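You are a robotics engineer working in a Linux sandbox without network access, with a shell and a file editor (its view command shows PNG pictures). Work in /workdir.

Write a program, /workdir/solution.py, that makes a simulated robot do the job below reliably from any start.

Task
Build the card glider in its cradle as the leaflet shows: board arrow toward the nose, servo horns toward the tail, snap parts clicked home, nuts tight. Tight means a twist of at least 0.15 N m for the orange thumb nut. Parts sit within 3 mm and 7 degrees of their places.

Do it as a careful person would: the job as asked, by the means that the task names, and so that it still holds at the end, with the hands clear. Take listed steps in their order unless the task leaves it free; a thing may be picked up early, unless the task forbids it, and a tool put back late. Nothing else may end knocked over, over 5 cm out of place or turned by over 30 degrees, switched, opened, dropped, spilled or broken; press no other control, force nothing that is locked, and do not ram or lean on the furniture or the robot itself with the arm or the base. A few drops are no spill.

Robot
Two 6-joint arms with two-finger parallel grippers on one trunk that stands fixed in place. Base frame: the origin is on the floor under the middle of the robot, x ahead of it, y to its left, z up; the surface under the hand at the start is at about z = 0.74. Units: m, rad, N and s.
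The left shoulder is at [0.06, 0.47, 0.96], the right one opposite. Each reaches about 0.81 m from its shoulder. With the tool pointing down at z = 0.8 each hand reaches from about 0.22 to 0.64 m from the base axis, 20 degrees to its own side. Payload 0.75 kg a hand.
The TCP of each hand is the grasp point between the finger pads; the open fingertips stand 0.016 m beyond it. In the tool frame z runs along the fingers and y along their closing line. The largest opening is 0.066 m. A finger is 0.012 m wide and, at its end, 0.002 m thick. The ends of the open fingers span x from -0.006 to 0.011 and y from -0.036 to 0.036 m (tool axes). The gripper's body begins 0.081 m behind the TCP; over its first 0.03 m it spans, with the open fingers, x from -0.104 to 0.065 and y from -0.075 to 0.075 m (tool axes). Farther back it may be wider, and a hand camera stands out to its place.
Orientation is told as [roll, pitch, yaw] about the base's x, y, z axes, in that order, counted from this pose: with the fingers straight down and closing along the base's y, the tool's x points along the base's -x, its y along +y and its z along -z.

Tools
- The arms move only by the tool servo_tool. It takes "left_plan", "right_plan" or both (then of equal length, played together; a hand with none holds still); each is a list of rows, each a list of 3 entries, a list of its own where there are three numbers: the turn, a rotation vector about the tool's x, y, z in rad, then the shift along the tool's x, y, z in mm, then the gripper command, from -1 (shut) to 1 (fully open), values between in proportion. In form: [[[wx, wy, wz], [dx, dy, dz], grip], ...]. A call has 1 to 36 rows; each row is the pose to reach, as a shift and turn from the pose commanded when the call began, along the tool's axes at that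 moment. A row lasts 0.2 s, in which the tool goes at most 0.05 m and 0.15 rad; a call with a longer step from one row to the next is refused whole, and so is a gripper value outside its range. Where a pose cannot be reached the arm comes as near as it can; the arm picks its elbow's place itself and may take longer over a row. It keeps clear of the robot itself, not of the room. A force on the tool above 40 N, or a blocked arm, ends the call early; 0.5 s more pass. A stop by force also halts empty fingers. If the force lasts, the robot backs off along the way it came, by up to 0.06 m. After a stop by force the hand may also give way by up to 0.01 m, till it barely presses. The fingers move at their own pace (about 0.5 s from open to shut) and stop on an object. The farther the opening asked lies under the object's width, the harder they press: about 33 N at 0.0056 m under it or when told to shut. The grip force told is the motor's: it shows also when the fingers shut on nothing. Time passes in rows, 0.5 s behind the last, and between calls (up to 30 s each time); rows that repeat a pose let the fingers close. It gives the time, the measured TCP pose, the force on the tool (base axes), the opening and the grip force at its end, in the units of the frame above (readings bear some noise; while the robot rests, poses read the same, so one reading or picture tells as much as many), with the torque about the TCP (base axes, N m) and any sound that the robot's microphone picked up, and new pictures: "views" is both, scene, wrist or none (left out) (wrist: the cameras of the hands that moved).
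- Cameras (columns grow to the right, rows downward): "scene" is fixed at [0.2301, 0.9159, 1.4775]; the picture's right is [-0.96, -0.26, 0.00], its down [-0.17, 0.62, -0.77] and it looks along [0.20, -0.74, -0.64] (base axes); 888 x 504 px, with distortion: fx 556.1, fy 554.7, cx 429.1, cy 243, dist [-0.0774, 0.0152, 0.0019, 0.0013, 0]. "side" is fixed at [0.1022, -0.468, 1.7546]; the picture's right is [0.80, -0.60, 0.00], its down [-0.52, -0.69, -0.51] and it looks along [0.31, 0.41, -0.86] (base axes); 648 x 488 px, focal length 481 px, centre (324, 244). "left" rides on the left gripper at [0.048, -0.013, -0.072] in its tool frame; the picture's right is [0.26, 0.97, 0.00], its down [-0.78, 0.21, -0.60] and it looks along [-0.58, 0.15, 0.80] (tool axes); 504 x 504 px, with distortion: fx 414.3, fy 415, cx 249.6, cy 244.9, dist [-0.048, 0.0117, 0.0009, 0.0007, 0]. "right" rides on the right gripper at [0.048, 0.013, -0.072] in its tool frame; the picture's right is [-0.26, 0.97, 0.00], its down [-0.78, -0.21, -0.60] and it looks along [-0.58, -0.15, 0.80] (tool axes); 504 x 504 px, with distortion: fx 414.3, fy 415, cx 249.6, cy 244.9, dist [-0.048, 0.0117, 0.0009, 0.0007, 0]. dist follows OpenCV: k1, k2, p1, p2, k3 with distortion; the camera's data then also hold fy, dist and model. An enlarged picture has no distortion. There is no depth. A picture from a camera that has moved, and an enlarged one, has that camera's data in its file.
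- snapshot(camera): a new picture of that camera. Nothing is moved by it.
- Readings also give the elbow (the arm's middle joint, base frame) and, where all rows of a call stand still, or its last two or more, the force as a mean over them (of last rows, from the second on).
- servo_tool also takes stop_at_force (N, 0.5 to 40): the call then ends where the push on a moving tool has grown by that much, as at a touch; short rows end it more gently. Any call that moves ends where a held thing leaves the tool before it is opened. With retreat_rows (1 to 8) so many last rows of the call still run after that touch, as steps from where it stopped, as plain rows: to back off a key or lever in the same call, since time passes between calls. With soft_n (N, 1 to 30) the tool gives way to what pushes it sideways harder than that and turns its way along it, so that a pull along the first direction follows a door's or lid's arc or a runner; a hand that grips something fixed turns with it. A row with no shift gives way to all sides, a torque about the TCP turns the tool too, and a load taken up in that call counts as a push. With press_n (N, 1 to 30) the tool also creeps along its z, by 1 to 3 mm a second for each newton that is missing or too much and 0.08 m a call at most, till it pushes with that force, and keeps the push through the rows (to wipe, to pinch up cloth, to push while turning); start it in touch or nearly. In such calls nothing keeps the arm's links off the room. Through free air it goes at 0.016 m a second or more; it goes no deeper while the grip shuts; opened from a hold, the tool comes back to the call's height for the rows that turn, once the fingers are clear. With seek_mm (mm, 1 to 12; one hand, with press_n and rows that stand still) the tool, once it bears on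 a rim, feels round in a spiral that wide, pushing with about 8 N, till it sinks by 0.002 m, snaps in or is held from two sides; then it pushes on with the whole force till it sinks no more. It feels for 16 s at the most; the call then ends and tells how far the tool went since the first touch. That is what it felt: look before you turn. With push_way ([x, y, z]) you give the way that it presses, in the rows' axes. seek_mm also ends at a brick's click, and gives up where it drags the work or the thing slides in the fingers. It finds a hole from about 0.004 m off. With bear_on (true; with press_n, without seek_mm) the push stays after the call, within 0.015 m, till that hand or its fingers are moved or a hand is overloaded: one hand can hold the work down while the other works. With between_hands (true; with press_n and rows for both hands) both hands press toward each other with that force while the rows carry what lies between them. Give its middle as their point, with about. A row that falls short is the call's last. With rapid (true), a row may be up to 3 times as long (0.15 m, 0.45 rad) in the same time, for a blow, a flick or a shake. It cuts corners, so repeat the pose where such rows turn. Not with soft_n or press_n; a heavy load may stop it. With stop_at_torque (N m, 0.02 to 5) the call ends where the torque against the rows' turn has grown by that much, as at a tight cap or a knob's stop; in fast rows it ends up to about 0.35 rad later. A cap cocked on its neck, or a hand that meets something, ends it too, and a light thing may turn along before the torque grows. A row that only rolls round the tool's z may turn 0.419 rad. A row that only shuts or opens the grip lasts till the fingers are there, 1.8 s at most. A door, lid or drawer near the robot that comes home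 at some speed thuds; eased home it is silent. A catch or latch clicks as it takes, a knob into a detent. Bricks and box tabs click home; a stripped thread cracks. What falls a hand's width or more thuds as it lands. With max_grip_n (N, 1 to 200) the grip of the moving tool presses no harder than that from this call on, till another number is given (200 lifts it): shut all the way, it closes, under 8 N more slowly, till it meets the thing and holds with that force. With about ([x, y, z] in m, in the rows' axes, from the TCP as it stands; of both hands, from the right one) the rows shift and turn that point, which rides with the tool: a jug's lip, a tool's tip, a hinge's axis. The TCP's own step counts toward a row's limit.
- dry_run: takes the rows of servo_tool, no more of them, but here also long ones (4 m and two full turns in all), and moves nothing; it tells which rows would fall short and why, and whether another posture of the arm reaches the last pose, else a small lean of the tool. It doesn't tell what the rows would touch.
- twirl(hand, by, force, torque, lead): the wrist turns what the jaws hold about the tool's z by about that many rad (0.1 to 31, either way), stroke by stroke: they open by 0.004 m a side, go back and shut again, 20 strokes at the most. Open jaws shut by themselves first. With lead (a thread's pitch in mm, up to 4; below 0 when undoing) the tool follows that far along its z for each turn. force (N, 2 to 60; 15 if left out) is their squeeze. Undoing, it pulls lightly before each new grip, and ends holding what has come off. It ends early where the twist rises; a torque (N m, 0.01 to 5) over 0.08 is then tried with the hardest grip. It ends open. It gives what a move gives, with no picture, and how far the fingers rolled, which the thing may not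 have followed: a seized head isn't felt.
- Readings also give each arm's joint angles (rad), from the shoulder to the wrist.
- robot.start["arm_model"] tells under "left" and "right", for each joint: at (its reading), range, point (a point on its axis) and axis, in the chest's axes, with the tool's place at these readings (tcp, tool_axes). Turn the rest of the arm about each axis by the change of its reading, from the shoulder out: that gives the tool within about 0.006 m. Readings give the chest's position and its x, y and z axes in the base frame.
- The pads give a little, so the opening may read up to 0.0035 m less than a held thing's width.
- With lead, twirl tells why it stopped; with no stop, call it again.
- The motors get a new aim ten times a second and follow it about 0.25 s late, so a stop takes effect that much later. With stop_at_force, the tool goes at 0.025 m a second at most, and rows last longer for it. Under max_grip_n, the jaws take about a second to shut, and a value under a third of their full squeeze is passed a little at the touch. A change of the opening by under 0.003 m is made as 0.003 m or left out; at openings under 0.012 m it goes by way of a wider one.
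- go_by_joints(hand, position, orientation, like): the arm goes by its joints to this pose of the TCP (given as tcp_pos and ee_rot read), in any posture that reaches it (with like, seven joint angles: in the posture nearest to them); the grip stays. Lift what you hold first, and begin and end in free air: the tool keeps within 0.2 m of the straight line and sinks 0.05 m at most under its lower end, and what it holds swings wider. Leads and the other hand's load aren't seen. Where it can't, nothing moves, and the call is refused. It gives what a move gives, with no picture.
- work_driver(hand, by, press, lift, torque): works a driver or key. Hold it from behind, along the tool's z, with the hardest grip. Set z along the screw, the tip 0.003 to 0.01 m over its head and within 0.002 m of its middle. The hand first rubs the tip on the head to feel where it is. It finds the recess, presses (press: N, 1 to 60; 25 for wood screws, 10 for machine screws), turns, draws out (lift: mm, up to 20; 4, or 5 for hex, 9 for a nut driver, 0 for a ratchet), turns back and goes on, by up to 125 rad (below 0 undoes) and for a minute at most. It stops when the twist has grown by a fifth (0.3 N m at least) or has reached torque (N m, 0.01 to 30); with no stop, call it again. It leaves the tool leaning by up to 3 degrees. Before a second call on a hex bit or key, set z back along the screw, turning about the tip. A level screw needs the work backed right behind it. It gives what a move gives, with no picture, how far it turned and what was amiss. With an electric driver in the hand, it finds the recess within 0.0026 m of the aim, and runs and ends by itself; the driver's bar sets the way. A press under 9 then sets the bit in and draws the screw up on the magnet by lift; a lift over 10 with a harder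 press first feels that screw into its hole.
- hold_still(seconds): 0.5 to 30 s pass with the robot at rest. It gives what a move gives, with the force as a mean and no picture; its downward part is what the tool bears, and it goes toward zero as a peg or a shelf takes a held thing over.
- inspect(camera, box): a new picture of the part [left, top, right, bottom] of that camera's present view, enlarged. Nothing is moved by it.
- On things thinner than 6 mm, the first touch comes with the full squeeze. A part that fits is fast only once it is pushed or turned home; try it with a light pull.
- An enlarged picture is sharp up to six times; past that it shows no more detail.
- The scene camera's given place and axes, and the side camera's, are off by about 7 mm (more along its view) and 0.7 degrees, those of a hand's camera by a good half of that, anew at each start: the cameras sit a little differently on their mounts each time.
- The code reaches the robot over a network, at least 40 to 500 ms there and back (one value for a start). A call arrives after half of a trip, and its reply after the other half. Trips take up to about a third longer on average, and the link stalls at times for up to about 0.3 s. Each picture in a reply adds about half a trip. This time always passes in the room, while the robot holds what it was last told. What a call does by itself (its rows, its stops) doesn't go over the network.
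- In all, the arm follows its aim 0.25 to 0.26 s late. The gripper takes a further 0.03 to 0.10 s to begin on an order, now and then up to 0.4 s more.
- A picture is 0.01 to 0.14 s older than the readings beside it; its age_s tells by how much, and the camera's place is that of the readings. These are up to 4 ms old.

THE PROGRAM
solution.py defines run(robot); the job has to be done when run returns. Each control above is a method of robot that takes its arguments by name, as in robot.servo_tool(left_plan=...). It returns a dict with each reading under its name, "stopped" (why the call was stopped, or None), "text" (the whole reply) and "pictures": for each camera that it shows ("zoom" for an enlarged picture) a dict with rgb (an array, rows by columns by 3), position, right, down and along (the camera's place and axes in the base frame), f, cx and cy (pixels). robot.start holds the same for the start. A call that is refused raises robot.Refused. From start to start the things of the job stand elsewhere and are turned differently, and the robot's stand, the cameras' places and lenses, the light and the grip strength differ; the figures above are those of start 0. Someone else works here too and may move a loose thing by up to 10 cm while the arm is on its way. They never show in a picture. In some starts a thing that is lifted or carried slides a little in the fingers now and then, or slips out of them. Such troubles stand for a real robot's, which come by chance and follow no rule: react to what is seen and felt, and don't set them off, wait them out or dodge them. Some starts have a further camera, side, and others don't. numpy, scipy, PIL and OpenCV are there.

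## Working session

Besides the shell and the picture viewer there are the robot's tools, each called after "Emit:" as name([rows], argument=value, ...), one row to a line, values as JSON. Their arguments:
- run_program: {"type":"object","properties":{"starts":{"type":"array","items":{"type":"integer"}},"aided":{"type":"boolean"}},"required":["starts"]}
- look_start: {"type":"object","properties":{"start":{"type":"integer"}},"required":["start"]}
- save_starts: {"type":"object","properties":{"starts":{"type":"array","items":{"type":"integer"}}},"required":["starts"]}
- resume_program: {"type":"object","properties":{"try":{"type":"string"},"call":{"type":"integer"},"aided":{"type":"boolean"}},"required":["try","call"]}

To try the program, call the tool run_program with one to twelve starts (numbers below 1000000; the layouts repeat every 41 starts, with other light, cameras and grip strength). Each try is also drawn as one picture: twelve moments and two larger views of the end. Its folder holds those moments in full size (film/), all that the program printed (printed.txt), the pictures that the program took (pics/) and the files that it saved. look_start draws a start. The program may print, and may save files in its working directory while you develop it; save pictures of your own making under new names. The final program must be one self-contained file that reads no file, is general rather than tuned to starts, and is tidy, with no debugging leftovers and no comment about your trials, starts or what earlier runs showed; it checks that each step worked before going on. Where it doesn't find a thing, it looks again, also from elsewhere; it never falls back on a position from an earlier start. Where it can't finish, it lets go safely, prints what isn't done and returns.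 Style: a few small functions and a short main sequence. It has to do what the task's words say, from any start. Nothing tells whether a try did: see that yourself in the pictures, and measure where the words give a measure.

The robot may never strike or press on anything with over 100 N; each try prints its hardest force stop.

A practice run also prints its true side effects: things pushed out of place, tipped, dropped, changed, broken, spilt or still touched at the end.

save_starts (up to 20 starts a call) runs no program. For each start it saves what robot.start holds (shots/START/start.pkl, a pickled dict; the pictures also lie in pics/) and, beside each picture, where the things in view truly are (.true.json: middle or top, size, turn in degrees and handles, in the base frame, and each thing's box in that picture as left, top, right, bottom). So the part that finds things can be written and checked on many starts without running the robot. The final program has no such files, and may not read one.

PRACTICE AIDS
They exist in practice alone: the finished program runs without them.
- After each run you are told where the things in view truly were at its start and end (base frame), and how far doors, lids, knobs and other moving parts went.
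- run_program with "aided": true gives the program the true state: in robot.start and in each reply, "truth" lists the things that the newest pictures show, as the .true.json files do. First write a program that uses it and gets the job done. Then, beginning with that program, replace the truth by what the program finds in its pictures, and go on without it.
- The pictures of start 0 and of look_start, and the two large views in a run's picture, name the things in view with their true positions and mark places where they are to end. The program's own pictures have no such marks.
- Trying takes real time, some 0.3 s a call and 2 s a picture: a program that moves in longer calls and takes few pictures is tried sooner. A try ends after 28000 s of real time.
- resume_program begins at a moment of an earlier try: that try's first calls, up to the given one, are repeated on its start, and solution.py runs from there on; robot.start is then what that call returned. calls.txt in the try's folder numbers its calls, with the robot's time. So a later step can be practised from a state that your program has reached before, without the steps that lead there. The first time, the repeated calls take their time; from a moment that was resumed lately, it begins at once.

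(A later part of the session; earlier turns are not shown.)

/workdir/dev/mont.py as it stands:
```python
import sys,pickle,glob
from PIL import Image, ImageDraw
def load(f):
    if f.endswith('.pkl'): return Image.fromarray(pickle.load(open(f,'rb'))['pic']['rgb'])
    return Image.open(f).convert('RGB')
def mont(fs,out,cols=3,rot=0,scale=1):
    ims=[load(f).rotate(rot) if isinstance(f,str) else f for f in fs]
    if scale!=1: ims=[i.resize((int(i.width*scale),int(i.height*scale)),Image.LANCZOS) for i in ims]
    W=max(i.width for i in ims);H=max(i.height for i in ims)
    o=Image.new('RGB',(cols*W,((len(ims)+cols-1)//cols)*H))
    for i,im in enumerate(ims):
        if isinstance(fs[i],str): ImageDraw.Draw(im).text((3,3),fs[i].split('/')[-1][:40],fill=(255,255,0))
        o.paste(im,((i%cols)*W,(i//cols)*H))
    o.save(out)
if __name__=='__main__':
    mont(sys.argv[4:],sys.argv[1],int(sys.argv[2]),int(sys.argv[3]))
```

```bash
cd /workdir; ls; ls src dev runs; wc -l src/*; cat src/01_math.py src/02_shape.py
```

```text
dev
old
pics
runs
shots
solution.py
src
start0
tmp
dev:
__pycache__
ba0.py
base.py
c1.py
c2.py
c3.py
c4.py
c5.py
cam.py
drv.py
fg.py
fg2.py
fg3.py
g1.py
g2.py
g3.py
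geo.py
h1.py
lib.py
lib2.py
mont.py
orth.py
st1.py

runs:
003_start0
004_start0
005_start0
006_start0
007_start1
008_start0
008_start1
009_start0
009_start1
009_start2
009_start3

src:
01_math.py
02_shape.py
03_kit.py
04_see.py
05_arm.py
   65 src/01_math.py
  151 src/02_shape.py
   93 src/03_kit.py
  186 src/04_see.py
  195 src/05_arm.py
  690 total
"""Builds the card glider: finds the kit with the hand cameras, then fits its parts in the leaflet's order."""
import itertools
from functools import cached_property, lru_cache

import cv2
import numpy as np
from numpy.linalg import inv, norm
from scipy.spatial import ConvexHull
from scipy.spatial.transform import Rotation

# ---------------------------------------------------------------- poses (mm, rad)

DEG = np.pi / 180
TABLE_Z = 740.0


class Trouble(Exception):
    """A step did not work out."""


def turn(vector):
    return cv2.Rodrigues(np.array(vector, float))[0]


def pose(place=(0, 0, 0), axes=np.eye(3)):
    matrix = np.eye(4)
    matrix[:3, :3], matrix[:3, 3] = axes, place
    return matrix


def shift(x=0.0, y=0.0, z=0.0):
    return pose((x, y, z))


def spin(x=0.0, y=0.0, z=0.0):
    return pose(axes=turn((x, y, z)))


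def nudge(six):
    """The pose for a shift (first three numbers) and a rotation vector (last three)."""
    return pose(six[:3], turn(six[3:]))


def gap(start, end):
    """The six numbers with which start @ nudge(...) gives end."""
    step = inv(start) @ end
    return np.r_[step[:3, 3], Rotation.from_matrix(step[:3, :3]).as_rotvec()]


def carry(matrix, points):
    return np.asarray(points, float) @ matrix[:3, :3].T + matrix[:3, 3]


def unit(vectors):
    return vectors / np.maximum(norm(vectors, axis=-1, keepdims=True), 1e-9)


def doubt(mm, degrees, frame=np.eye(4)):
    """Covariance of a nudge whose spread is given along and about the axes of `frame`."""
    root = np.kron(np.eye(2), frame[:3, :3])
    root[:3, 3:] = np.cross(frame[:3, 3], frame[:3, :3].T).T
    root = root * np.r_[np.ones(3) * mm, np.ones(3) * np.array(degrees) * DEG]
    return root @ root.T


# ---------------------------------------------------------------- shapes made of coloured convex solids

# Each colour as seen against the table: log brightness, log red/green, log blue/green, then their spreads.
TINTS = {
    'table': (-0.1, 0.0, 0.0, 0.4, 0.05, 0.035),
    'white': (0.45, 0.28, 0.16, 0.35, 0.06, 0.045),
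    'paper': (0.4, 0.3, 0.11, 0.45, 0.06, 0.06),
    'wood': (0.2, 0.44, -0.15, 0.35, 0.06, 0.07),
    'card': (0.15, 0.46, -0.09, 0.25, 0.07, 0.05),
    'orange': (-0.05, 0.86, -0.46, 0.4, 0.16, 0.25),
    'red': (-0.3, 1.25, 0.1, 0.55, 0.3, 0.12),
    'blue': (-0.45, -0.25, 0.7, 0.4, 0.27, 0.17),
    'black': (-1.15, 0.27, 0.1, 0.4, 0.11, 0.11),
    'pcb': (0.15, 0.01, -0.06, 0.25, 0.07, 0.05),
    'grey': (-0.4, 0.16, 0.06, 0.38, 0.06, 0.05),
    'glass': (-0.05, 0.18, 0.13, 0.3, 0.06, 0.04),
    'hole': (-0.5, 0.3, 0.0, 0.7, 0.45, 0.35),
    'silver': (0.0, 0.26, 0.14, 0.6, 0.06, 0.05)}
TINT, TINT_SPREAD = np.hsplit(np.array(list(TINTS.values())), 2)
LOG_RGB = TINT @ np.array([[3, 3, 3], [2, -1, -1], [-1, -1, 2]]) / 3


def box(x, y, z):
    return np.array(list(itertools.product(x, y, z)), float)


def both(half, middle=0.0):
    return middle - half, middle + half


def slab(outline, z):
    return np.array([(x, y, level) for x, y in outline for level in z], float)


def round_solid(x, y, *rings, sides=12):
    """A solid of revolution about an upright axis, from (radius, height) rings."""
    angles = np.arange(sides) * 2 * np.pi / sides
    return np.array([(x + r * np.cos(a), y + r * np.sin(a), z) for r, z in rings for a in angles])


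def spot(x, y, radius, z):
    return round_solid(x, y, (radius, z - 0.01), (radius, z + 0.01))


def peg(x, y, radius, foot, top):
    return round_solid(x, y, (radius, foot), (radius, top - radius), (radius / 2, top))


def bevelled(x, y, z, foot, top):
    """A box with its lower and upper edges cut back."""
    ends = [box((x[0] + cut, x[1] - cut), (y[0] + cut, y[1] - cut), (level,)) for cut, level in zip((foot, top), z)]
    return np.vstack([box(x, y, (z[0] + foot, z[1] - top)), *ends])


def walls(x, y, inner_x, inner_y, z):
    return [box((x[0], inner_x[0]), y, z), box((inner_x[1], x[1]), y, z),
            box(inner_x, (y[0], inner_y[0]), z), box(inner_x, (inner_y[1], y[1]), z)]


def mirrored(*solids):
    return [solid * (1, side, 1) for solid in solids for side in (1, -1)]


class Shape:
    """Coloured convex solids, with the planes that bound them and the edges between these."""

    def __init__(self, **solids_by_colour):
        self.solids = [solid for group in solids_by_colour.values() for solid in group]
        colours = [list(TINTS).index(name) for name, group in solids_by_colour.items() for _ in group]
        self.corners = np.vstack(self.solids)
        planes, edges, first, offset = [], [], [], 0
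        for solid in self.solids:
            hull = ConvexHull(solid)
            face = np.argmax(hull.equations[:, :3] @ hull.equations[:, :3].T > 0.99999, axis=1)
            kept, face = np.unique(face, return_inverse=True)
            first.append(len(planes))
            for i, j in zip(*np.nonzero(face[hull.neighbors] > face[:, None])):
                ends = np.delete(hull.simplices[i], j) + offset
                edges.append([*ends, face[i] + first[-1], face[hull.neighbors[i, j]] + first[-1]])
            planes += list(hull.equations[kept])
            offset += len(solid)
        self.planes, self.edges, self.first = np.array(planes), np.array(edges), np.array(first)
        self.colours = np.repeat(colours, np.diff(first + [len(planes)]))
        self.middle = (self.corners.min(0) + self.corners.max(0)) / 2
        self.half = self.corners.max(0) - self.middle
        self.radius = norm(self.corners - self.middle, axis=1).max()

    def hit(self, eye, rays):
        """For unit rays from eye: the distance to the shape (inf for a miss) and the plane met."""
        distance, plane = np.full(len(rays), np.inf), np.zeros(len(rays), int)
        near = np.nonzero(norm(np.cross(rays, self.middle - eye), axis=1) < self.radius)[0]
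        height = self.planes[:, :3] @ eye + self.planes[:, 3]
        for start, end in zip(self.first, [*self.first[1:], len(self.planes)]) if len(near) else ():
            slope = self.planes[start:end, :3] @ rays[near].T + 1e-12
            reach = -height[start:end, None] / slope
            entry = np.where(slope < 0, reach, -np.inf)
            inside, leave = entry.max(0), np.where(slope > 0, reach, np.inf).min(0)
            met = (inside < leave) & (inside > 0) & (inside < distance[near])
            distance[near[met]], plane[near[met]] = inside[met], start + entry[:, met].argmax(0)
        return distance, plane

    def clearance(self, points):
        """About how far each point lies outside the shape."""
        result = (abs(points - self.middle) - self.half).max(1)
        near = result < 40
        if near.any():
            heights = self.planes[:, :3] @ points[near].T + self.planes[:, 3:]
            result[near] = np.maximum(result[near], np.maximum.reduceat(heights, self.first).min(0))
        return result

    def skin(self, spacing):
        """Points about evenly spread over the surfaces of the solids."""
        points = []
        for triangle in np.vstack([solid[ConvexHull(solid).simplices] for solid in self.solids]):
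            n = int(np.ptp(triangle, axis=0).max() / spacing) + 1
            points.append(np.array([(i, j, n - i - j) for i in range(n + 1) for j in range(n + 1 - i)]) @ triangle / n)
        points = np.vstack([self.corners, *points])
        return points[np.unique(np.floor(points / spacing), axis=0, return_index=True)[1]]

    @cached_property
    def points(self):
        return np.vstack([self.corners, self.skin(8)])

    def edge_samples(self, eye, spacing):
        """Edge numbers and fractions along them, for the creases and outlines that face the eye."""
        facing = self.planes[:, :3] @ eye + self.planes[:, 3] > 0
        a, b = self.edges[:, 2], self.edges[:, 3]
        sharp = (self.planes[a, :3] * self.planes[b, :3]).sum(1) < 0.75
        length = norm(self.corners[self.edges[:, 0]] - self.corners[self.edges[:, 1]], axis=1)
        shown = (facing[a] != facing[b]) | (sharp & facing[a])
        counts = np.where(shown & (length > 0.5), np.ceil(length / spacing), 0).astype(int)
        edge = np.repeat(np.arange(len(counts)), counts)
        return edge, (np.arange(len(edge)) - np.repeat(np.cumsum(counts) - counts, counts) + 0.5) / counts[edge]


def trace(things, eye, rays):
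    """Distance, colour number and surface normal of what each ray meets among (shape, pose) pairs."""
    distance, colour = np.full(len(rays), 1e5), np.zeros(len(rays), int)
    normal = np.tile((0.0, 0.0, 1.0), (len(rays), 1))
    for shape, where in things:
        reach, plane = shape.hit(carry(inv(where), eye), rays @ where[:3, :3])
        met = reach < distance
        distance[met], colour[met] = reach[met], shape.colours[plane[met]]
        normal[met] = shape.planes[plane[met], :3] @ where[:3, :3].T
    return distance, colour, normal


def clearance(things, points):
    return np.min([shape.clearance(carry(inv(where), points)) for shape, where in things], axis=0)
```

```bash
cd /workdir; cat src/03_kit.py src/04_see.py
```

```text
# ---------------------------------------------------------------- the kit (x to the nose, z up, origin underneath)


def card_panel(root, tip):
    """A swept card and its black leading edge, from (trailing x, leading x, y) at root and tip."""
    (back_a, front_a, a), (back_b, front_b, b) = root, tip
    border = [(front_a - 9, a), (front_b - 9, b)]
    return slab([(back_a, a), (back_b, b), *border], (0, 3)), slab([(front_a, a), (front_b, b), *border], (0, 3))


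def wing(side):
    card, edge = (solid * (1, side, 1) for solid in card_panel((-51, 43, 14), (-41, 1, 124)))
    return Shape(white=[box(both(30), both(14), (0, 10))], hole=[spot(x, 0, 3.7, 10) for x in (15, -18)],
                 card=[card], black=[edge])


def nose_section(x, half, foot, top, cut):
    return np.vstack([box((x,), both(half), (foot + 2, top - cut)), box((x,), both(half - cut), (top,)),
                      box((x,), both(half - 2), (foot,))])


TAIL_CARD, TAIL_EDGE = card_panel((-32, 24, 11), (-32, -6, 75))
SHAPES = {
    'board': Shape(
        pcb=[box(both(20), both(29), (0, 1.6))], hole=[spot(0, y, 3.2, 1.6) for y in (23, -23)],
        black=[box(x, both(24), (1.6, 10.5)) for x in ((15, 20), (-20, -15))] + [box((-12, -1), (5, 16), (1.6, 3))],
        white=[box((-11, 1), (-8, -2), (1.6, 1.62)), slab([(1, -13), (1, 3), (13, -5)], (1.6, 1.62))]),
    'receiver': Shape(red=[bevelled(both(10), both(17), (0, 20), 1.5, 0.8)]),
    'battery': Shape(blue=[bevelled(both(15), both(30), (0, 22), 1.5, 1.5)]),
    'boom': Shape(white=[
        *[box(x, both(14), (0, 22)) for x in ((-84.5, -24.9), (3.9, 19.1), (47.9, 62.2), (76.8, 84.5))],
        *mirrored(box((-24.9, 47.9), (6.9, 14), (0, 22)), box((62.2, 76.8), (7.3, 14), (0, 22))),
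        box((-24.9, 47.9), both(14), (0, 3)), *[peg(x, 0, 3, 22, 44) for x in (-72.5, -46.5)]]),
    'servo': Shape(
        grey=[bevelled(both(14), both(6.5), (0, 27), 1, 0), box(both(19), both(6.5), (19, 21)),
              round_solid(-7.5, 0, (6.2, 27), (6.2, 31))],
        white=[round_solid(-7.5, 0, (3.6, 31), (3.6, 35)), box((-21, -7.5), both(2.5), (33, 34.5))],
        silver=[box(both(10), both(6.51), (5.5, 15.5))]),
    'tailplane': Shape(white=[box(both(22), both(11), (0, 10))], hole=[spot(x, 0, 3.5, 10) for x in (13, -13)],
                       card=mirrored(TAIL_CARD), black=mirrored(TAIL_EDGE)),
    'fin': Shape(orange=[box(both(22), both(9), (0, 14))], hole=[spot(x, 0, 3.8, 0) for x in (13, -13)],
                 card=[np.vstack([box((-22, 22), both(1.5), (14,)), box((-26, -6), both(1.5), (72,))])]),
    'left wing': wing(1),
    'right wing': wing(-1),
    'nut': Shape(orange=[round_solid(0, 0, (12, 6), (12, 18), sides=20), round_solid(0, 0, (7, 0), (7, 6))],
                 hole=[spot(0, 0, 3.3, 18)]),
    'hatch': Shape(
        glass=[*walls(both(85), both(42), both(81.6), both(38.6), (5, 7)), box(both(78.6), both(35.6), (0, 0.05))],
        grey=[*mirrored(box(both(70), (35.6, 38.6), (0, 5))),
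              *[box(both(1.5, x), both(30), (0, 5)) for x in (80.1, -80.1)]],
        black=[bevelled(both(22), both(6), (7, 23), 0, 0.8)]),
    'nose': Shape(orange=[np.vstack([nose_section(-29.5, 28, 0, 24, 4), nose_section(-4.5, 28, 0, 24, 4),
                                     nose_section(15.5, 19, 0.2, 19, 4), nose_section(29.5, 7, 2, 12, 3.5)])])}
CRADLE = Shape(
    white=[*walls(both(85), both(42), both(82), both(39), (22, 53)), box(both(85), both(42), (22, 24.5)),
           *walls(both(18.4, 48), both(33.4), both(15.6, 48), both(30.6), (24.5, 31)),
           *walls(both(13.4, -54), both(20.4), both(10.6, -54), both(17.6), (24.5, 31)),
           *[box(both(14.5, x), both(14), (22, 29)) for x in (99.5, -99.5)],
           *[box(both(7, x), both(7), (29, 43.3)) for x in (101, -101)],
           *mirrored(box((-20, 12), (19.1, 26.9), (24.5, 33)), peg(-4, 23, 2.35, 33, 40.3),
                     box((-12, 48), (42, 72), (32.6, 43)), peg(0, 58, 3, 43, 57.3),
                     *walls((-64, -26), (42, 68), both(14.35, -45), both(6.85, 57), (29.5, 51.2)),
                     box((-64, -26), (42, 68), (29.5, 32)))],
    silver=mirrored(round_solid(33, 58, (3, 43), (3, 63.8), (2, 65.3))),
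    black=[solid * (end, 1, 1) for end in (1, -1)
           for solid in mirrored(box((85.3, 93), (31, 42), (8, 26.5)), box((68, 84), (42, 51), (8, 26.5)))],
    wood=[box((-262, 118), both(54), (0, 8)), box((-5, 35), both(150), (0, 8)), box((-83, 105), both(27), (8, 22)),
          box((-246, -207), both(12), (8, 29)), *mirrored(box((-5, 35), (132.3, 148), (8, 42.8)))])
LEAFLET = Shape(paper=[np.vstack([box((0, 3), both(210), (4,)), box((152, 155), both(210), (268,))]),
                       box((0, 190), both(210), (0, 4))])
PLATFORM = Shape(black=[box((-200, 176), both(590), (780, 838)),
                        *mirrored(round_solid(60, 470, (85, 838), (85, 1000)))])
HAND_BODY = Shape(black=[box((-25, 32), both(76), (-112, -81)), box((-106, -20), both(32), (-160, -98)),
                         box((38, 68), both(26), (-92, -60)), box(both(45), both(45), (-245, -112))])
FINGER_SECTIONS = [(-1.4, 8.6, 0, 1.8, 16), (-14.7, 16.3, 3.7, 18.4, -22.1), (-22.3, 22.5, 5.8, 24.6, -44),
                   (-25, 27, 6, 24, -52), (-19, 19, 7, 24, -81)]
TIP = shift(3.6, 0, 16)
WIDEST = 66.0


def finger(opening, sections=FINGER_SECTIONS):
    rings = [box((x0, x1), (opening / 2 + inner, opening / 2 + outer), (z,)) for x0, x1, inner, outer, z in sections]
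    return list(map(np.vstack, zip(rings, rings[1:])))


@lru_cache(None)
def hand_points(opening):
    """Points on the hand, and the room that each should keep."""
    end, rest = Shape(black=finger(opening)[:1]), Shape(black=finger(opening)[1:])
    points = np.vstack([*mirrored(end.corners, end.skin(3.5), rest.skin(9)), HAND_BODY.corners, HAND_BODY.skin(20)])
    return points, 0.8 + 0.07 * (TIP[2, 3] - points[:, 2])


# ---------------------------------------------------------------- fitting shapes to pictures


def pixel_grid(low, high, step):
    return np.stack(np.meshgrid(*(np.arange(a, b + 1, step) for a, b in zip(low, high))), -1)


class Picture:
    """A hand camera's picture; `where` is the camera's pose and `hand` are the fingers before it."""

    def __init__(self, data, arm):
        self.smooth = cv2.GaussianBlur(np.asarray(data['rgb'], np.float32), (0, 0), 0.7)
        self.size = np.array(self.smooth.shape[1::-1])
        self.focal = np.array([data['f'], data.get('fy', data['f'])])
        self.centre = np.array([data['cx'], data['cy']])
        self.dist = np.array(data.get('dist', np.zeros(5)), float)
        self.arm, self.joints, self.fingers = arm, arm.joints, Shape(black=mirrored(*finger(arm.opening)))
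        self.locate()

    def locate(self):
        self.tool, self.where = self.arm.tool_at(self.joints), self.arm.camera_at(self.joints)
        self.eye, self.hand = self.where[:3, 3], [(self.fingers, self.tool)]

    def bend(self, flat):
        k1, k2, p1, p2, _ = self.dist
        square = np.minimum((flat ** 2).sum(-1, keepdims=True), 2.5)
        return flat * (1 + k1 * square + k2 * square ** 2 + 2 * (flat @ (p2, p1))[..., None]) + square * (p2, p1)

    def pixels(self, points):
        local = carry(inv(self.where), points)
        return self.bend(local[..., :2] / np.maximum(local[..., 2:], 1)) * self.focal + self.centre

    def rays(self, pixels):
        flat = seen = (np.asarray(pixels, float) - self.centre) / self.focal
        for _ in range(4):
            flat = flat + seen - self.bend(flat)
        return unit(np.insert(flat, 2, 1, axis=-1)) @ self.where[:3, :3].T

    def on_level(self, pixels, z):
        rays = self.rays(pixels)
        return self.eye + rays * (z - self.eye[2]) / np.minimum(rays[..., 2:], -0.01)

    def shows(self, pixels):
        return ((pixels > 3) & (pixels < self.size - 4)).all(-1)

    def enlarged(self, coarse_mask):
        return cv2.resize(coarse_mask.astype(np.uint8), tuple(self.size), interpolation=cv2.INTER_NEAREST) > 0

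    def covered(self, things, margin):
        """The pixels that these things take up, and those within `margin` pixels of them."""
        grid = pixel_grid((2, 2), self.size - 1, 4)
        met = trace(things, self.eye, self.rays(grid.reshape(-1, 2)))[1].reshape(grid.shape[:2]) > 0
        return self.enlarged(cv2.dilate(met.astype(np.uint8), np.ones((margin // 2 + 1,) * 2)))

    @cached_property
    def clear(self):
        return np.pad(~self.covered(self.hand, 4)[1:-1, 1:-1], 1)

    @cached_property
    def likeness(self):
        """For each colour, how surely each pixel has it rather than the table's or a better fitting one."""
        red, green, blue = np.moveaxis(np.log(self.smooth + 6), 2, 0)
        light, warm, cool = (red + green + blue) / 3, red - green, blue - green
        tint = np.dstack([light, warm, cool])
        table = (warm + cool < -0.25) & (warm < -0.08) & (cool < 0.03) & (light > 3.7)
        if table.mean() > 0.2 or self.arm.table_tint is None:
            self.arm.table_tint = np.median(tint[table], axis=0)
        tint -= self.arm.table_tint
        density = np.array([np.exp(-0.5 * (((tint - middle) / spread) ** 2).sum(2)) / spread.prod()
                            for middle, spread in zip(np.float32(TINT), np.float32(TINT_SPREAD))])
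        rival = np.array([density[1:].max(0) / 4] + [density[0] + density.max(0) / 8] * (len(TINT) - 1))
        return density / (density + rival + 0.5)


def match(picture, shape, where, reach, clear):
    """Slides the shape over the `clear` pixels by up to `reach` mm: how well its colours agree at best, and where."""
    middle = carry(where, shape.middle)
    scale = picture.focal[0] / norm(middle - picture.eye)
    step = max(1, int(scale * shape.radius / 18))
    outline = np.clip(picture.pixels(carry(where, shape.corners)), -150, picture.size + 150).astype(int)
    grid = pixel_grid(outline.min(0) - 3 * step, outline.max(0) + 3 * step, step)
    colour = trace([(shape, where)], picture.eye, picture.rays(grid.reshape(-1, 2)))[1].reshape(grid.shape[:2])
    near = cv2.dilate((colour > 0).astype(np.uint8), np.ones((5, 5))) > 0
    if not near.any():
        return 0.0, where
    most = min(int(reach * scale / step), 20)
    lags = pixel_grid((-most, -most), (most, most), 1).reshape(-1, 2) * step
    at = np.clip(grid[near] + lags[:, None], 0, picture.size - 1)
    at, colour = at[..., 1] * picture.size[0] + at[..., 0], colour[near]
    members = (colour[:, None] == np.unique(colour)).astype(np.float32)
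    seen = clear.ravel()[at].astype(np.float32)
    agreed = picture.likeness.reshape(len(TINT), -1)[colour, at] * seen
    weight = np.sqrt(members.sum(0))
    score = np.exp(np.log((agreed @ members + 0.3) / (seen @ members + 1)) @ weight / weight.sum())
    score *= np.minimum(seen.mean(1) / 0.6, 1)
    return score.max(), pose(picture.on_level(picture.pixels(middle) + lags[score.argmax()], middle[2]) - middle) @ where


class Edges:
    """The visible edge points of a shape in a picture, and the edges that the picture has across each of them."""

    def __init__(self, picture, shape, where, others, span):
        self.picture, self.span, eye = picture, span, picture.eye
        scale = norm(carry(where, shape.middle) - eye) / picture.focal[0]
        edge, fraction = shape.edge_samples(carry(inv(where), eye), min(5 * scale, shape.radius / 12))
        start, end = shape.corners[shape.edges[edge, 0]], shape.corners[shape.edges[edge, 1]]
        local = start + fraction[:, None] * (end - start)
        inside = picture.shows(picture.pixels(carry(where, local)))
        local, along = local[inside], (end - start)[inside] @ where[:3, :3].T
        points = carry(where, local)
        across = unit(np.cross(points - eye, along))
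        (far_a, colour_a, normal_a), (far_b, colour_b, normal_b) = (
            trace([(shape, where), *others], eye, unit(points + side * across - eye)) for side in (0.04, -0.04))
        differ = (colour_a != colour_b) | (abs(far_a - far_b) > 2) | ((normal_a * normal_b).sum(1) < 0.9)
        keep = differ & (np.minimum(far_a, far_b) > norm(points - eye, axis=1) - 0.6)
        self.local, self.at = local[keep], picture.pixels(points[keep])
        self.across = unit(picture.pixels(points[keep] + 0.1 * across[keep]) - self.at)
        self.contrast = LOG_RGB[colour_a[keep]] - LOG_RGB[colour_b[keep]]
        self.slopes = np.stack([self.offsets(where @ nudge(step)) for step in np.eye(6) * 1e-4], 1) * 1e4

    def offsets(self, where):
        return ((self.picture.pixels(carry(where, self.local)) - self.at) * self.across).sum(1)

    def response(self):
        line = self.at[:, None] + np.arange(-self.span - 1, self.span + 2)[None, :, None] * self.across[:, None]
        along = self.across[:, None, ::-1] * (1, -1)
        profile = sum(cv2.remap(self.picture.smooth, (line + side * along).astype(np.float32), None,
                                cv2.INTER_LINEAR, borderMode=cv2.BORDER_REPLICATE) for side in (-1.5, 0, 1.5)) / 3
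        change = profile[:, 2:] - profile[:, :-2]
        level = np.sqrt(profile[:, self.span + 1].mean(-1, keepdims=True) + 30)
        expected = (change * unit(self.contrast)[:, None]).sum(-1)
        distinct = norm(self.contrast, axis=1, keepdims=True) > 1.0
        return np.where(distinct, np.maximum(expected, 0), norm(change, axis=-1)) / level

    def peaks(self):
        """Offsets and weights (0 to 1) of the strongest edges across each point."""
        response = self.response()
        left, middle, right = response[:, :-2], response[:, 1:-1], response[:, 2:]
        weight = np.where((middle > left) & (middle >= right), middle ** 2 / (middle ** 2 + 1.0), 0)
        fine = 0.5 * (left - right) / np.minimum(left - 2 * middle + right, -1e-6)
        offset = np.arange(1 - self.span, self.span) + np.clip(fine, -0.5, 0.5)
        best = np.argsort(-weight, axis=1)[:, :6]
        return np.take_along_axis(offset, best, 1), np.take_along_axis(weight, best, 1)


def best_nudge(edges, middle, spread):
    """The nudge that lays most edge points on found edges, with its score and information matrix."""
    (offset, weight), slopes, span, stiffness = edges.peaks(), edges.slopes, edges.span, inv(spread)
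    guesses = np.zeros((1, 6))
    if span > 6:
        drawn = np.random.default_rng(0).normal(size=(1500, 6)) @ np.linalg.cholesky(spread).T + middle
        lags = np.arange(-span, span + 1)
        table = (weight[..., None] * np.exp(-0.5 * ((offset[..., None] - lags) / (span / 7)) ** 2)).max(1)
        index = np.clip(np.rint(drawn @ slopes.T).astype(int) + span, 0, 2 * span)
        guesses = np.vstack([guesses, drawn[np.argsort(-table[np.arange(len(table)), index].sum(1))[:24]]])
    for width in np.geomspace(max(span / 6, 1.0), 0.7, 7):
        pull = weight * np.exp(-0.5 * ((offset - (guesses @ slopes.T)[..., None]) / width) ** 2)
        aim, pull = offset[np.arange(len(offset)), pull.argmax(2)], pull.max(2)
        weighted = slopes.T * pull[:, None] / (1.5 * width) ** 2
        information = weighted @ slopes
        guesses = np.linalg.solve(information + stiffness,
                                  weighted @ aim[..., None] + (stiffness @ middle)[:, None])[..., 0]
    away = guesses - middle
    best = np.argmax(pull.sum(1) - ((away @ stiffness) * away).sum(1))
    return guesses[best], pull[best].mean(), information[best]


class Fit:
    """The pose of a shape, near a guess, that agrees best with the edges in a picture."""

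    def __init__(self, picture, shape, guess, spread, others, spans=(14, 7, 4)):
        self.where, self.score, self.count, self.spread = guess, 0.0, 0, spread
        for span in spans:
            edges = Edges(picture, shape, self.where, others, span)
            self.count = len(edges.at)
            if self.count < 15:
                self.score = 0.0
                return
            step, self.score, information = best_nudge(edges, gap(self.where, guess), spread)
            self.where, self.spread = self.where @ nudge(step), inv(information + inv(spread))


def best_fit(fits):
    return max(fits, key=lambda fit: fit.score)
```

```bash
cd /workdir; cat src/05_arm.py; cat solution.py; cat dev/drv.py dev/lib.py dev/lib2.py
```

```text
# ---------------------------------------------------------------- the arms

UPPER_ARM, FOREARM, HAND, ELBOW_OFFSET = 305.9, 300.0, 199.7, 0.1974
DOWN = spin(y=np.pi)
JOINT_LOW = np.array([-2.6, -1.6, 0.65, -1.7, 0.35, -2.95])
JOINT_HIGH = np.array([2.6, 1.15, 2.85, 1.7, 2.1, 2.95])
# How far (rad) each joint stays off its aim after falling and after rising: sag and friction.
USUAL_LAG = np.array([[4, 22, 7, 4, 7, 4], [-4, -6, -11, -4, -3, -4]]) / 1000
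# Spread of an arm's errors: joint offsets, sag under gravity, and the seat of its camera.
ARM_ERRORS = np.r_[np.array([1.5, 1, 1, 3.5, 1.5, 3.5, 0.4, 0.4, 0.5, 0.5]) * DEG, 2.5, 2.5, 5, np.full(3, 0.4 * DEG)]


def forward(shoulder, joints):
    heading, lift, elbow, twist, pitch, roll = joints
    return (pose(shoulder) @ spin(z=heading) @ spin(y=lift + ELBOW_OFFSET) @ shift(z=UPPER_ARM)
            @ spin(y=elbow - ELBOW_OFFSET) @ spin(z=twist) @ shift(z=FOREARM) @ spin(y=pitch)
            @ spin(z=roll) @ shift(z=HAND))


def inverse(shoulder, tool):
    """Joint angles (elbow up, wrist bent down) that give a tool pose; a far pose leaves the elbow straight."""
    x, y, z = tool[:3, 3] - HAND * tool[:3, 2] - shoulder
    heading = np.arctan2(y, x)
    bend = np.arccos(min((x * x + y * y + z * z - UPPER_ARM ** 2 - FOREARM ** 2) / (2 * UPPER_ARM * FOREARM), 1))
    lean = np.arctan2(np.hypot(x, y), z) - np.arctan2(FOREARM * np.sin(bend), UPPER_ARM + FOREARM * np.cos(bend))
    rest = turn((0, -lean - bend, 0)) @ turn((0, 0, -heading)) @ tool[:3, :3]
    return np.array([heading, lean - ELBOW_OFFSET, bend + ELBOW_OFFSET, np.arctan2(rest[1, 2], rest[0, 2]),
                     np.arctan2(np.hypot(rest[0, 2], rest[1, 2]), rest[2, 2]), np.arctan2(rest[2, 1], -rest[2, 0])])


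class Calibration:
    """A Kalman filter over the cradle's place (x, y, heading) and the errors of both arms."""

    def __init__(self):
        self.state = np.r_[450.0, 0.0, -np.pi / 2, np.zeros(2 * len(ARM_ERRORS))]
        self.spread = np.diag(np.r_[80, 80, 5 * DEG, ARM_ERRORS, ARM_ERRORS] ** 2)

    def cradle(self):
        return shift(*self.state[:2], TABLE_Z) @ spin(z=self.state[2])

    def slopes(self, predict):
        """How the pose that predict() gives moves with each number of the state."""
        state, here, columns = self.state, predict(), []
        for self.state in state + np.eye(len(state)) * 1e-4:
            columns.append(gap(here, predict()) * 1e4)
        self.state = state
        return np.array(columns).T

    def doubt(self, predict):
        slopes = self.slopes(predict)
        return slopes @ self.spread @ slopes.T

    def learn(self, predict, measured, spread):
        """Takes in a measurement of the pose that predict() gives, unless it is far from believable."""
        before = self.state
        for _ in range(3):
            slopes = self.slopes(predict)
            surprise = gap(predict(), measured) + slopes @ (self.state - before)
            weight = inv(slopes @ self.spread @ slopes.T + spread)
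            gain = self.spread @ slopes.T @ weight
            self.state = before + gain @ surprise
        if surprise @ weight @ surprise > 60:
            self.state = before
            return False
        self.spread = self.spread - gain @ slopes @ self.spread
        self.spread = (self.spread + self.spread.T) / 2
        return True


class Arm:
    """One arm. `joints` are as read, `aim` as commanded; poses of the tool are true ones."""

    def __init__(self, robot, side, calibration):
        self.robot, self.side, self.calibration = robot, side, calibration
        self.sign = 1 if side == 'left' else -1
        self.shoulder = np.array([60.0, 470.0 * self.sign, 960.0])
        self.errors = np.arange(len(ARM_ERRORS)) + 3 + len(ARM_ERRORS) * (side == 'right')
        self.read(robot.start)
        self.aim, self.lag, self.grip = self.joints, USUAL_LAG.copy(), WIDEST
        camera = robot.start['pictures'][side]
        axes = Rotation.from_matrix(np.array([camera['right'], camera['down'], camera['along']]).T).as_matrix()
        self.seat = inv(forward(self.shoulder, self.joints)) @ pose(1000 * np.array(camera['position']), axes)
        self.table_tint, self.held, self.in_hand = None, None, None

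    def read(self, reply):
        axes = Rotation.from_euler('xyz', reply[self.side + '_ee_rot']).as_matrix()
        self.joints = inverse(self.shoulder, pose(1000 * np.array(reply[self.side + '_tcp_pos']), axes) @ DOWN)
        self.opening = 1000 * reply[self.side + '_gripper_width']
        return reply

    def offsets(self, joints):
        errors = self.calibration.state[self.errors]
        upper, fore, hand = np.sin([joints[1] + ELBOW_OFFSET, joints[1] + joints[2], joints[[1, 2, 4]].sum()])
        return errors[:6] + (0, errors[6] * upper + errors[7] * fore, errors[8] * fore, 0, errors[9] * hand, 0)

    def tool_at(self, joints):
        return forward(self.shoulder, joints + self.offsets(joints))

    def mount(self):
        return self.seat @ nudge(self.calibration.state[self.errors][10:])

    def camera_at(self, joints):
        return self.tool_at(joints) @ self.mount()

    @property
    def tool(self):
        return self.tool_at(self.joints)

    def joints_for(self, tool):
        joints = inverse(self.shoulder, tool)
        return joints - self.offsets(joints - self.offsets(joints))

    def strain(self, tool):
        """How awkward a pose is for the arm: 0 if easy, infinite if out of its range."""
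        joints = self.joints_for(tool)
        slack = np.minimum(joints - JOINT_LOW, JOINT_HIGH - joints)
        return np.inf if slack.min() < 0 else (np.maximum(1 - slack / (0.3, 0.2, 0.45, 0.6, 0.3, 0.3), 0) ** 2).sum() * 3

    def play(self, aims, views='none', **options):
        """One call of the servo through these joint aims."""
        start = forward(self.shoulder, self.aim)
        steps = [gap(start, forward(self.shoulder, aim)) for aim in aims]
        rows = [[step[3:].tolist(), step[:3].tolist(), float(2 * self.grip / WIDEST - 1)] for step in steps]
        reply = self.read(self.robot.servo_tool(**{self.side + '_plan': rows}, views=views, **options))
        self.aim = self.joints if 'now the measured one' in reply['text'] else aims[-1]
        return reply

    def follow(self, path, pace=1.0):
        """Goes through the joint angles of `path`, aiming ahead of each joint by its lag."""
        aims, last = [self.aim], self.joints
        for joints in path:
            moving, rising = abs(joints - last) > 0.0005, (joints > last).astype(int)
            start = np.where(moving, last - self.lag[rising, range(6)], aims[-1])
            aims += self.between(aims[-1], start, 1.0) if norm(joints - last) < 0.1 else []
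            aims += self.between(aims[-1], np.where(moving, joints - self.lag[rising, range(6)], start), pace)
            last = joints
        aims.append(aims[-1])
        for first in range(1, len(aims), 18):
            reply = self.play(aims[first:first + 18])
            if reply['stopped'] or 'as far as the arm can' in reply['text']:
                self.resync()
                raise Trouble(f'the {self.side} arm was stopped on its way')
        return moving, rising

    def between(self, start, end, pace):
        """Joint aims from start to end in steps that one row may take."""
        count = 1
        while True:
            aims = np.linspace(start, end, count + 1)
            poses = [forward(self.shoulder, aim) for aim in aims]
            worst = max(max(norm(step[:3]) / 46, norm(step[3:]) / 0.14) for step in map(gap, poses, poses[1:])) / pace
            if worst <= 1:
                return list(aims[1:])
            count = max(count + 1, int(count * worst))

    def line(self, goal):
        """Joint angles along the straight way to a tool pose."""
        start = self.tool
        step = gap(start, goal)
        count = int(max(norm(step[:3]) / 25, norm(step[3:]) / 0.1)) + 1
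        return [self.joints_for(start @ nudge(step * (i + 1) / count)) for i in range(count)]

    def miss(self, goal):
        """How far (mm) the fingertips and their surroundings are from where they would be at `goal`."""
        step = gap(goal @ TIP, self.tool @ TIP)
        return np.hypot(norm(step[:3]), 40 * norm(step[3:]))

    def settle(self, goal, within=0.6, tries=7, pace=0.25):
        """Moves straight to a tool pose and corrects until it is there, learning the joints' lag on the way."""
        for _ in range(tries):
            if self.miss(goal) < within:
                return True
            before = self.joints
            moving, rising = self.follow(self.line(goal), pace)
            stuck = abs(self.joints - before) < 0.0004
            lag = self.joints - self.aim + stuck * (1 - 2 * rising) * 0.0012
            self.lag[rising[moving], np.flatnonzero(moving)] = lag[moving]
            self.lag = np.clip(self.lag, USUAL_LAG - 0.02, USUAL_LAG + 0.02)
        return self.miss(goal) < within

    def resync(self):
        """Makes the commanded pose the one that is read."""
        reading = forward(self.shoulder, self.joints) @ inv(DOWN)
        self.aim = self.joints
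        self.read(self.robot.go_by_joints(hand=self.side, position=(reading[:3, 3] / 1000).tolist(),
                                          orientation=Rotation.from_matrix(reading[:3, :3]).as_euler('xyz').tolist()))

    def set_grip(self, opening, **options):
        self.grip = min(opening, WIDEST)
        return self.play([self.aim] * 2, **options)

    def look(self):
        return Picture(self.play([self.aim], views='wrist')['pictures'][self.side], self)


import sys; sys.path.insert(0,'/workdir/dev')
from drv import *
def run(robot):
    d=Dev(robot); t0=time.time()
    tr=robot.start['truth']; first=abs(tr[0]['centre'][0]-0.661)<0.01
    if first:
        d.swing('left',pose([300,350,1050])@DOWN)
        d.swing('right',pose([380,-110,930])@DOWN)
        d.swing('left',lookpose('left',[380,-110,985],270,-90,5))
        for yaw in (0,90,150):
            d.swing('right',pose([380,-110,930])@spin(z=yaw*DEG)@DOWN,up=0); d.snap('left',f'hand{yaw}'); d.zoom('left',[150,120,370,340],f'hand{yaw}')
        d.swing('left',pose([300,350,1050])@DOWN)
    d.swing('right',pose([300,-350,1050])@DOWN)
    c=np.array([440,30,780]); rng=np.random.default_rng(1)
    for h,s in (('left',1),('right',-1)):
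        n=0
        while n<(12 if first else 16):
            P=lookpose(h,c+rng.normal(size=3)*[20,30,0],rng.uniform(170,400),s*rng.uniform(-190,70),rng.uniform(35,85),rng.normal()*0.3)
            if not ok(h,P) or P[2,3]<860 or P[2,2]>-0.6 or carry(P,CAM[h][:3,3])[0]<240 or P[0,3]>540: continue
            if abs(inverse(SH[h],P)[3])>0.8: continue
            d.swing(h,P); d.snap(h,f'cal{n}'); n+=1
        d.swing(h,pose([300,350*s,1050])@DOWN)
    print('cal',time.time()-t0)
from lib import *
exec(source(['p4_kin']))
import time
SH={'left':np.array([60,470,960.]),'right':np.array([60,-470,960.])}
CAM={'left':pose([48,-13,-72],Rotation.from_matrix(np.array([[0.26,0.97,0],[-0.78,0.21,-0.60],[-0.58,0.15,0.80]]).T).as_matrix()),
     'right':pose([48,13,-72],Rotation.from_matrix(np.array([[-0.26,0.97,0],[-0.78,-0.21,-0.60],[-0.58,-0.15,0.80]]).T).as_matrix())}
def readpose(r,h): return pose(1000*np.array(r[h+'_tcp_pos']),Rotation.from_euler('xyz',r[h+'_ee_rot']).as_matrix())@DOWN
def readq(r,h):
    q=np.array(r[h+'_joint angles']); s=1 if h=='left' else -1
    return np.array([-s*q[0],q[1],q[3],-s*q[4],q[5],-s*q[6]])
def ok(h,P):
    q=inverse(SH[h],P); return (q>JOINT_LOW).all() and (q<JOINT_HIGH).all()
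def lookpose(h,target,dist,az,el,roll=0):
    az*=DEG; el*=DEG
    a=np.array([np.cos(el)*np.cos(az),np.cos(el)*np.sin(az),-np.sin(el)])
    r=np.array([-np.sin(az),np.cos(az),0]); d=np.cross(a,r)
    return pose(np.array(target)-dist*a,np.array([r,d,a]).T@turn([0,0,roll]))@inv(CAM[h])
class Dev:
    def __init__(s,robot):
        s.r=robot; s.last=robot.start; s.cmd={h:s.pose(h) for h in SH}; s.grip={'left':1,'right':1}; s.n=0
    def pose(s,h): return readpose(s.last,h)
    def play(s,h,poses,grip=None,views='none',**kw):
        if grip is not None: s.grip[h]=grip
        for i in range(0,len(poses),36):
            rows=[gap(s.cmd[h],P) for P in poses[i:i+36]]
            s.last=s.r.servo_tool(**{h+'_plan':[[g[3:].tolist(),g[:3].tolist(),float(s.grip[h])] for g in rows]},views=views,**kw)
            s.cmd[h]=poses[i:i+36][-1]
            if s.last['stopped'] or 'out of reach' in s.last['text']: print('STOP',s.last['stopped'],[l for l in s.last['text'].split('\n') if 'reach' in l]); s.cmd[h]=s.pose(h); break
        return s.last
    def line(s,h,goal,step=30,ang=0.12,hold=2,**kw):
        g=gap(s.cmd[h],goal); n=int(max(1,np.ceil(norm(g[:3])/step),np.ceil(norm(g[3:])/ang)))
        return s.play(h,[s.cmd[h]@nudge(g*min(1,(i+1)/n)) for i in range(n+hold)],**kw)
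    def swing(s,h,goal,hold=2,up=40,**kw):
        a,b=inverse(SH[h],s.cmd[h]),inverse(SH[h],goal); n=2
        while True:
            ps=[shift(z=up*np.sin(np.pi*t))@forward(SH[h],a+(b-a)*t) for t in np.linspace(0,1,n+1)]
            gs=np.array([gap(p,q) for p,q in zip(ps,ps[1:])])
            if norm(gs[:,:3],axis=1).max()<40 and norm(gs[:,3:],axis=1).max()<0.14: break
            n+=1
        for i in range(1,len(ps),18): r=s.play(h,ps[i:i+18]+([goal]*hold if i+18>=len(ps) else []),**kw)
        return r
    def save(s,tag,r,cam):
        p=r['pictures'][cam]
        d={'tag':tag,'pic':p,'read':{k:v for k,v in s.last.items() if k not in('pictures','arm_model')},'truth':r.get('truth'),'cmd':{k:v.copy() for k,v in s.cmd.items()}}
        pickle.dump(d,open(f'rec{s.n:03d}_{tag}.pkl','wb')); s.n+=1
        return p
    def snap(s,cam,tag=''): return s.save(cam+'_'+tag,s.r.snapshot(camera=cam),cam)
    def zoom(s,cam,box,tag=''): return s.save(cam+'Z_'+tag,s.r.inspect(camera=cam,box=[int(b) for b in box]),'zoom')
if __name__=='__main__':
    for f in sorted(glob.glob('/workdir/runs/005_start0/rec*left_*')):
        r=pickle.load(open(f,'rb'))['read']
        for h in SH: print(np.round(gap(forward(SH[h],readq(r,h)),readpose(r,h)),3),np.round(inverse(SH[h],readpose(r,h))-readq(r,h),3))
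import sys,glob,pickle,os
sys.path.insert(0,'/workdir/dev')
def source(names): return ''.join(open(f'/workdir/old/src0/{n}.py').read() for n in names)
exec(source(['p1_math','p0_col','p2_shape','p3_see']))
from PIL import Image
from mont import mont
def loadrec(pat):
    f=sorted(glob.glob(pat))[0]; d=pickle.load(open(f,'rb')); p=Picture(d['pic']); p.rec=d; p.file=f; return p
def overlay(p,scene,k=2,rot=True,crop=None,span=4):
    im=cv2.resize(p.rgb.astype(np.uint8),None,fx=k,fy=k,interpolation=cv2.INTER_CUBIC)
    for i,(sh,w) in enumerate(scene):
        e=Edges(p,sh,w,scene[:i]+scene[i+1:],span,spacing=3)
        for u in e.at: cv2.circle(im,tuple(int(x) for x in np.round(((u+0.5)*k-0.5)*8)),6,[(255,0,0),(255,255,0),(0,255,255),(255,0,255)][i%4],-1,cv2.LINE_AA,3)
    if crop: im=im[crop[1]*k:crop[3]*k,crop[0]*k:crop[2]*k]
    im=Image.fromarray(im)
    return im.rotate(180) if rot else im
from drv import *
from geo import *
exec(source(['p3_shapes','p3_spot']))
np.set_printoptions(linewidth=200,suppress=True,precision=2)
def handeye(p,h,w=66):
    """true camera pose in tool frame"""
    old=p.where; p.where=CAM[h]; f=Fit([(p,[])],fingers(w),np.eye(4),doubt((2.3,2.3,5),0.25,CAM[h]),(50,16,6)); p.where=old
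    return inv(f.where)@CAM[h],f.score
def prep(p,cam=None,w=66):
    p.likeness=likeness(p); H,W=p.rgb.shape[:2]; p.clear=np.ones((H,W),bool); p.hand=[]
    if cam is not None:
        p.hand=[(fingers(w),p.where@inv(cam))]
        g=np.stack(np.meshgrid(np.arange(2,W,4),np.arange(2,H,4)),-1)
        hid=trace(p.hand,p.where[:3,3],p.rays(g.reshape(-1,2)))[1].reshape(g.shape[:2])>0
        p.clear=cv2.resize(cv2.dilate(hid.astype(np.uint8),np.ones((3,3))),(W,H),interpolation=cv2.INTER_NEAREST)==0
    p.clear[[0,-1]]=False; p.clear[:,[0,-1]]=False
NAMES={'glider control board':'board','glider receiver':'receiver','glider battery':'battery','glider tail boom':'boom','glider servo':'servo','card tailplane':'tailplane','card tail fin':'fin','left card wing':'left wing','right card wing':'right wing','orange thumb nut':'nut','clear glider hatch':'hatch','glider nose':'nose'}
def truthposes(t):
    S=SHAPES[NAMES[t['name']]]; return [truthpose(t,S,s*t['tilt']) for s in ((1,-1) if t['tilt']>5 else (1,))]
```

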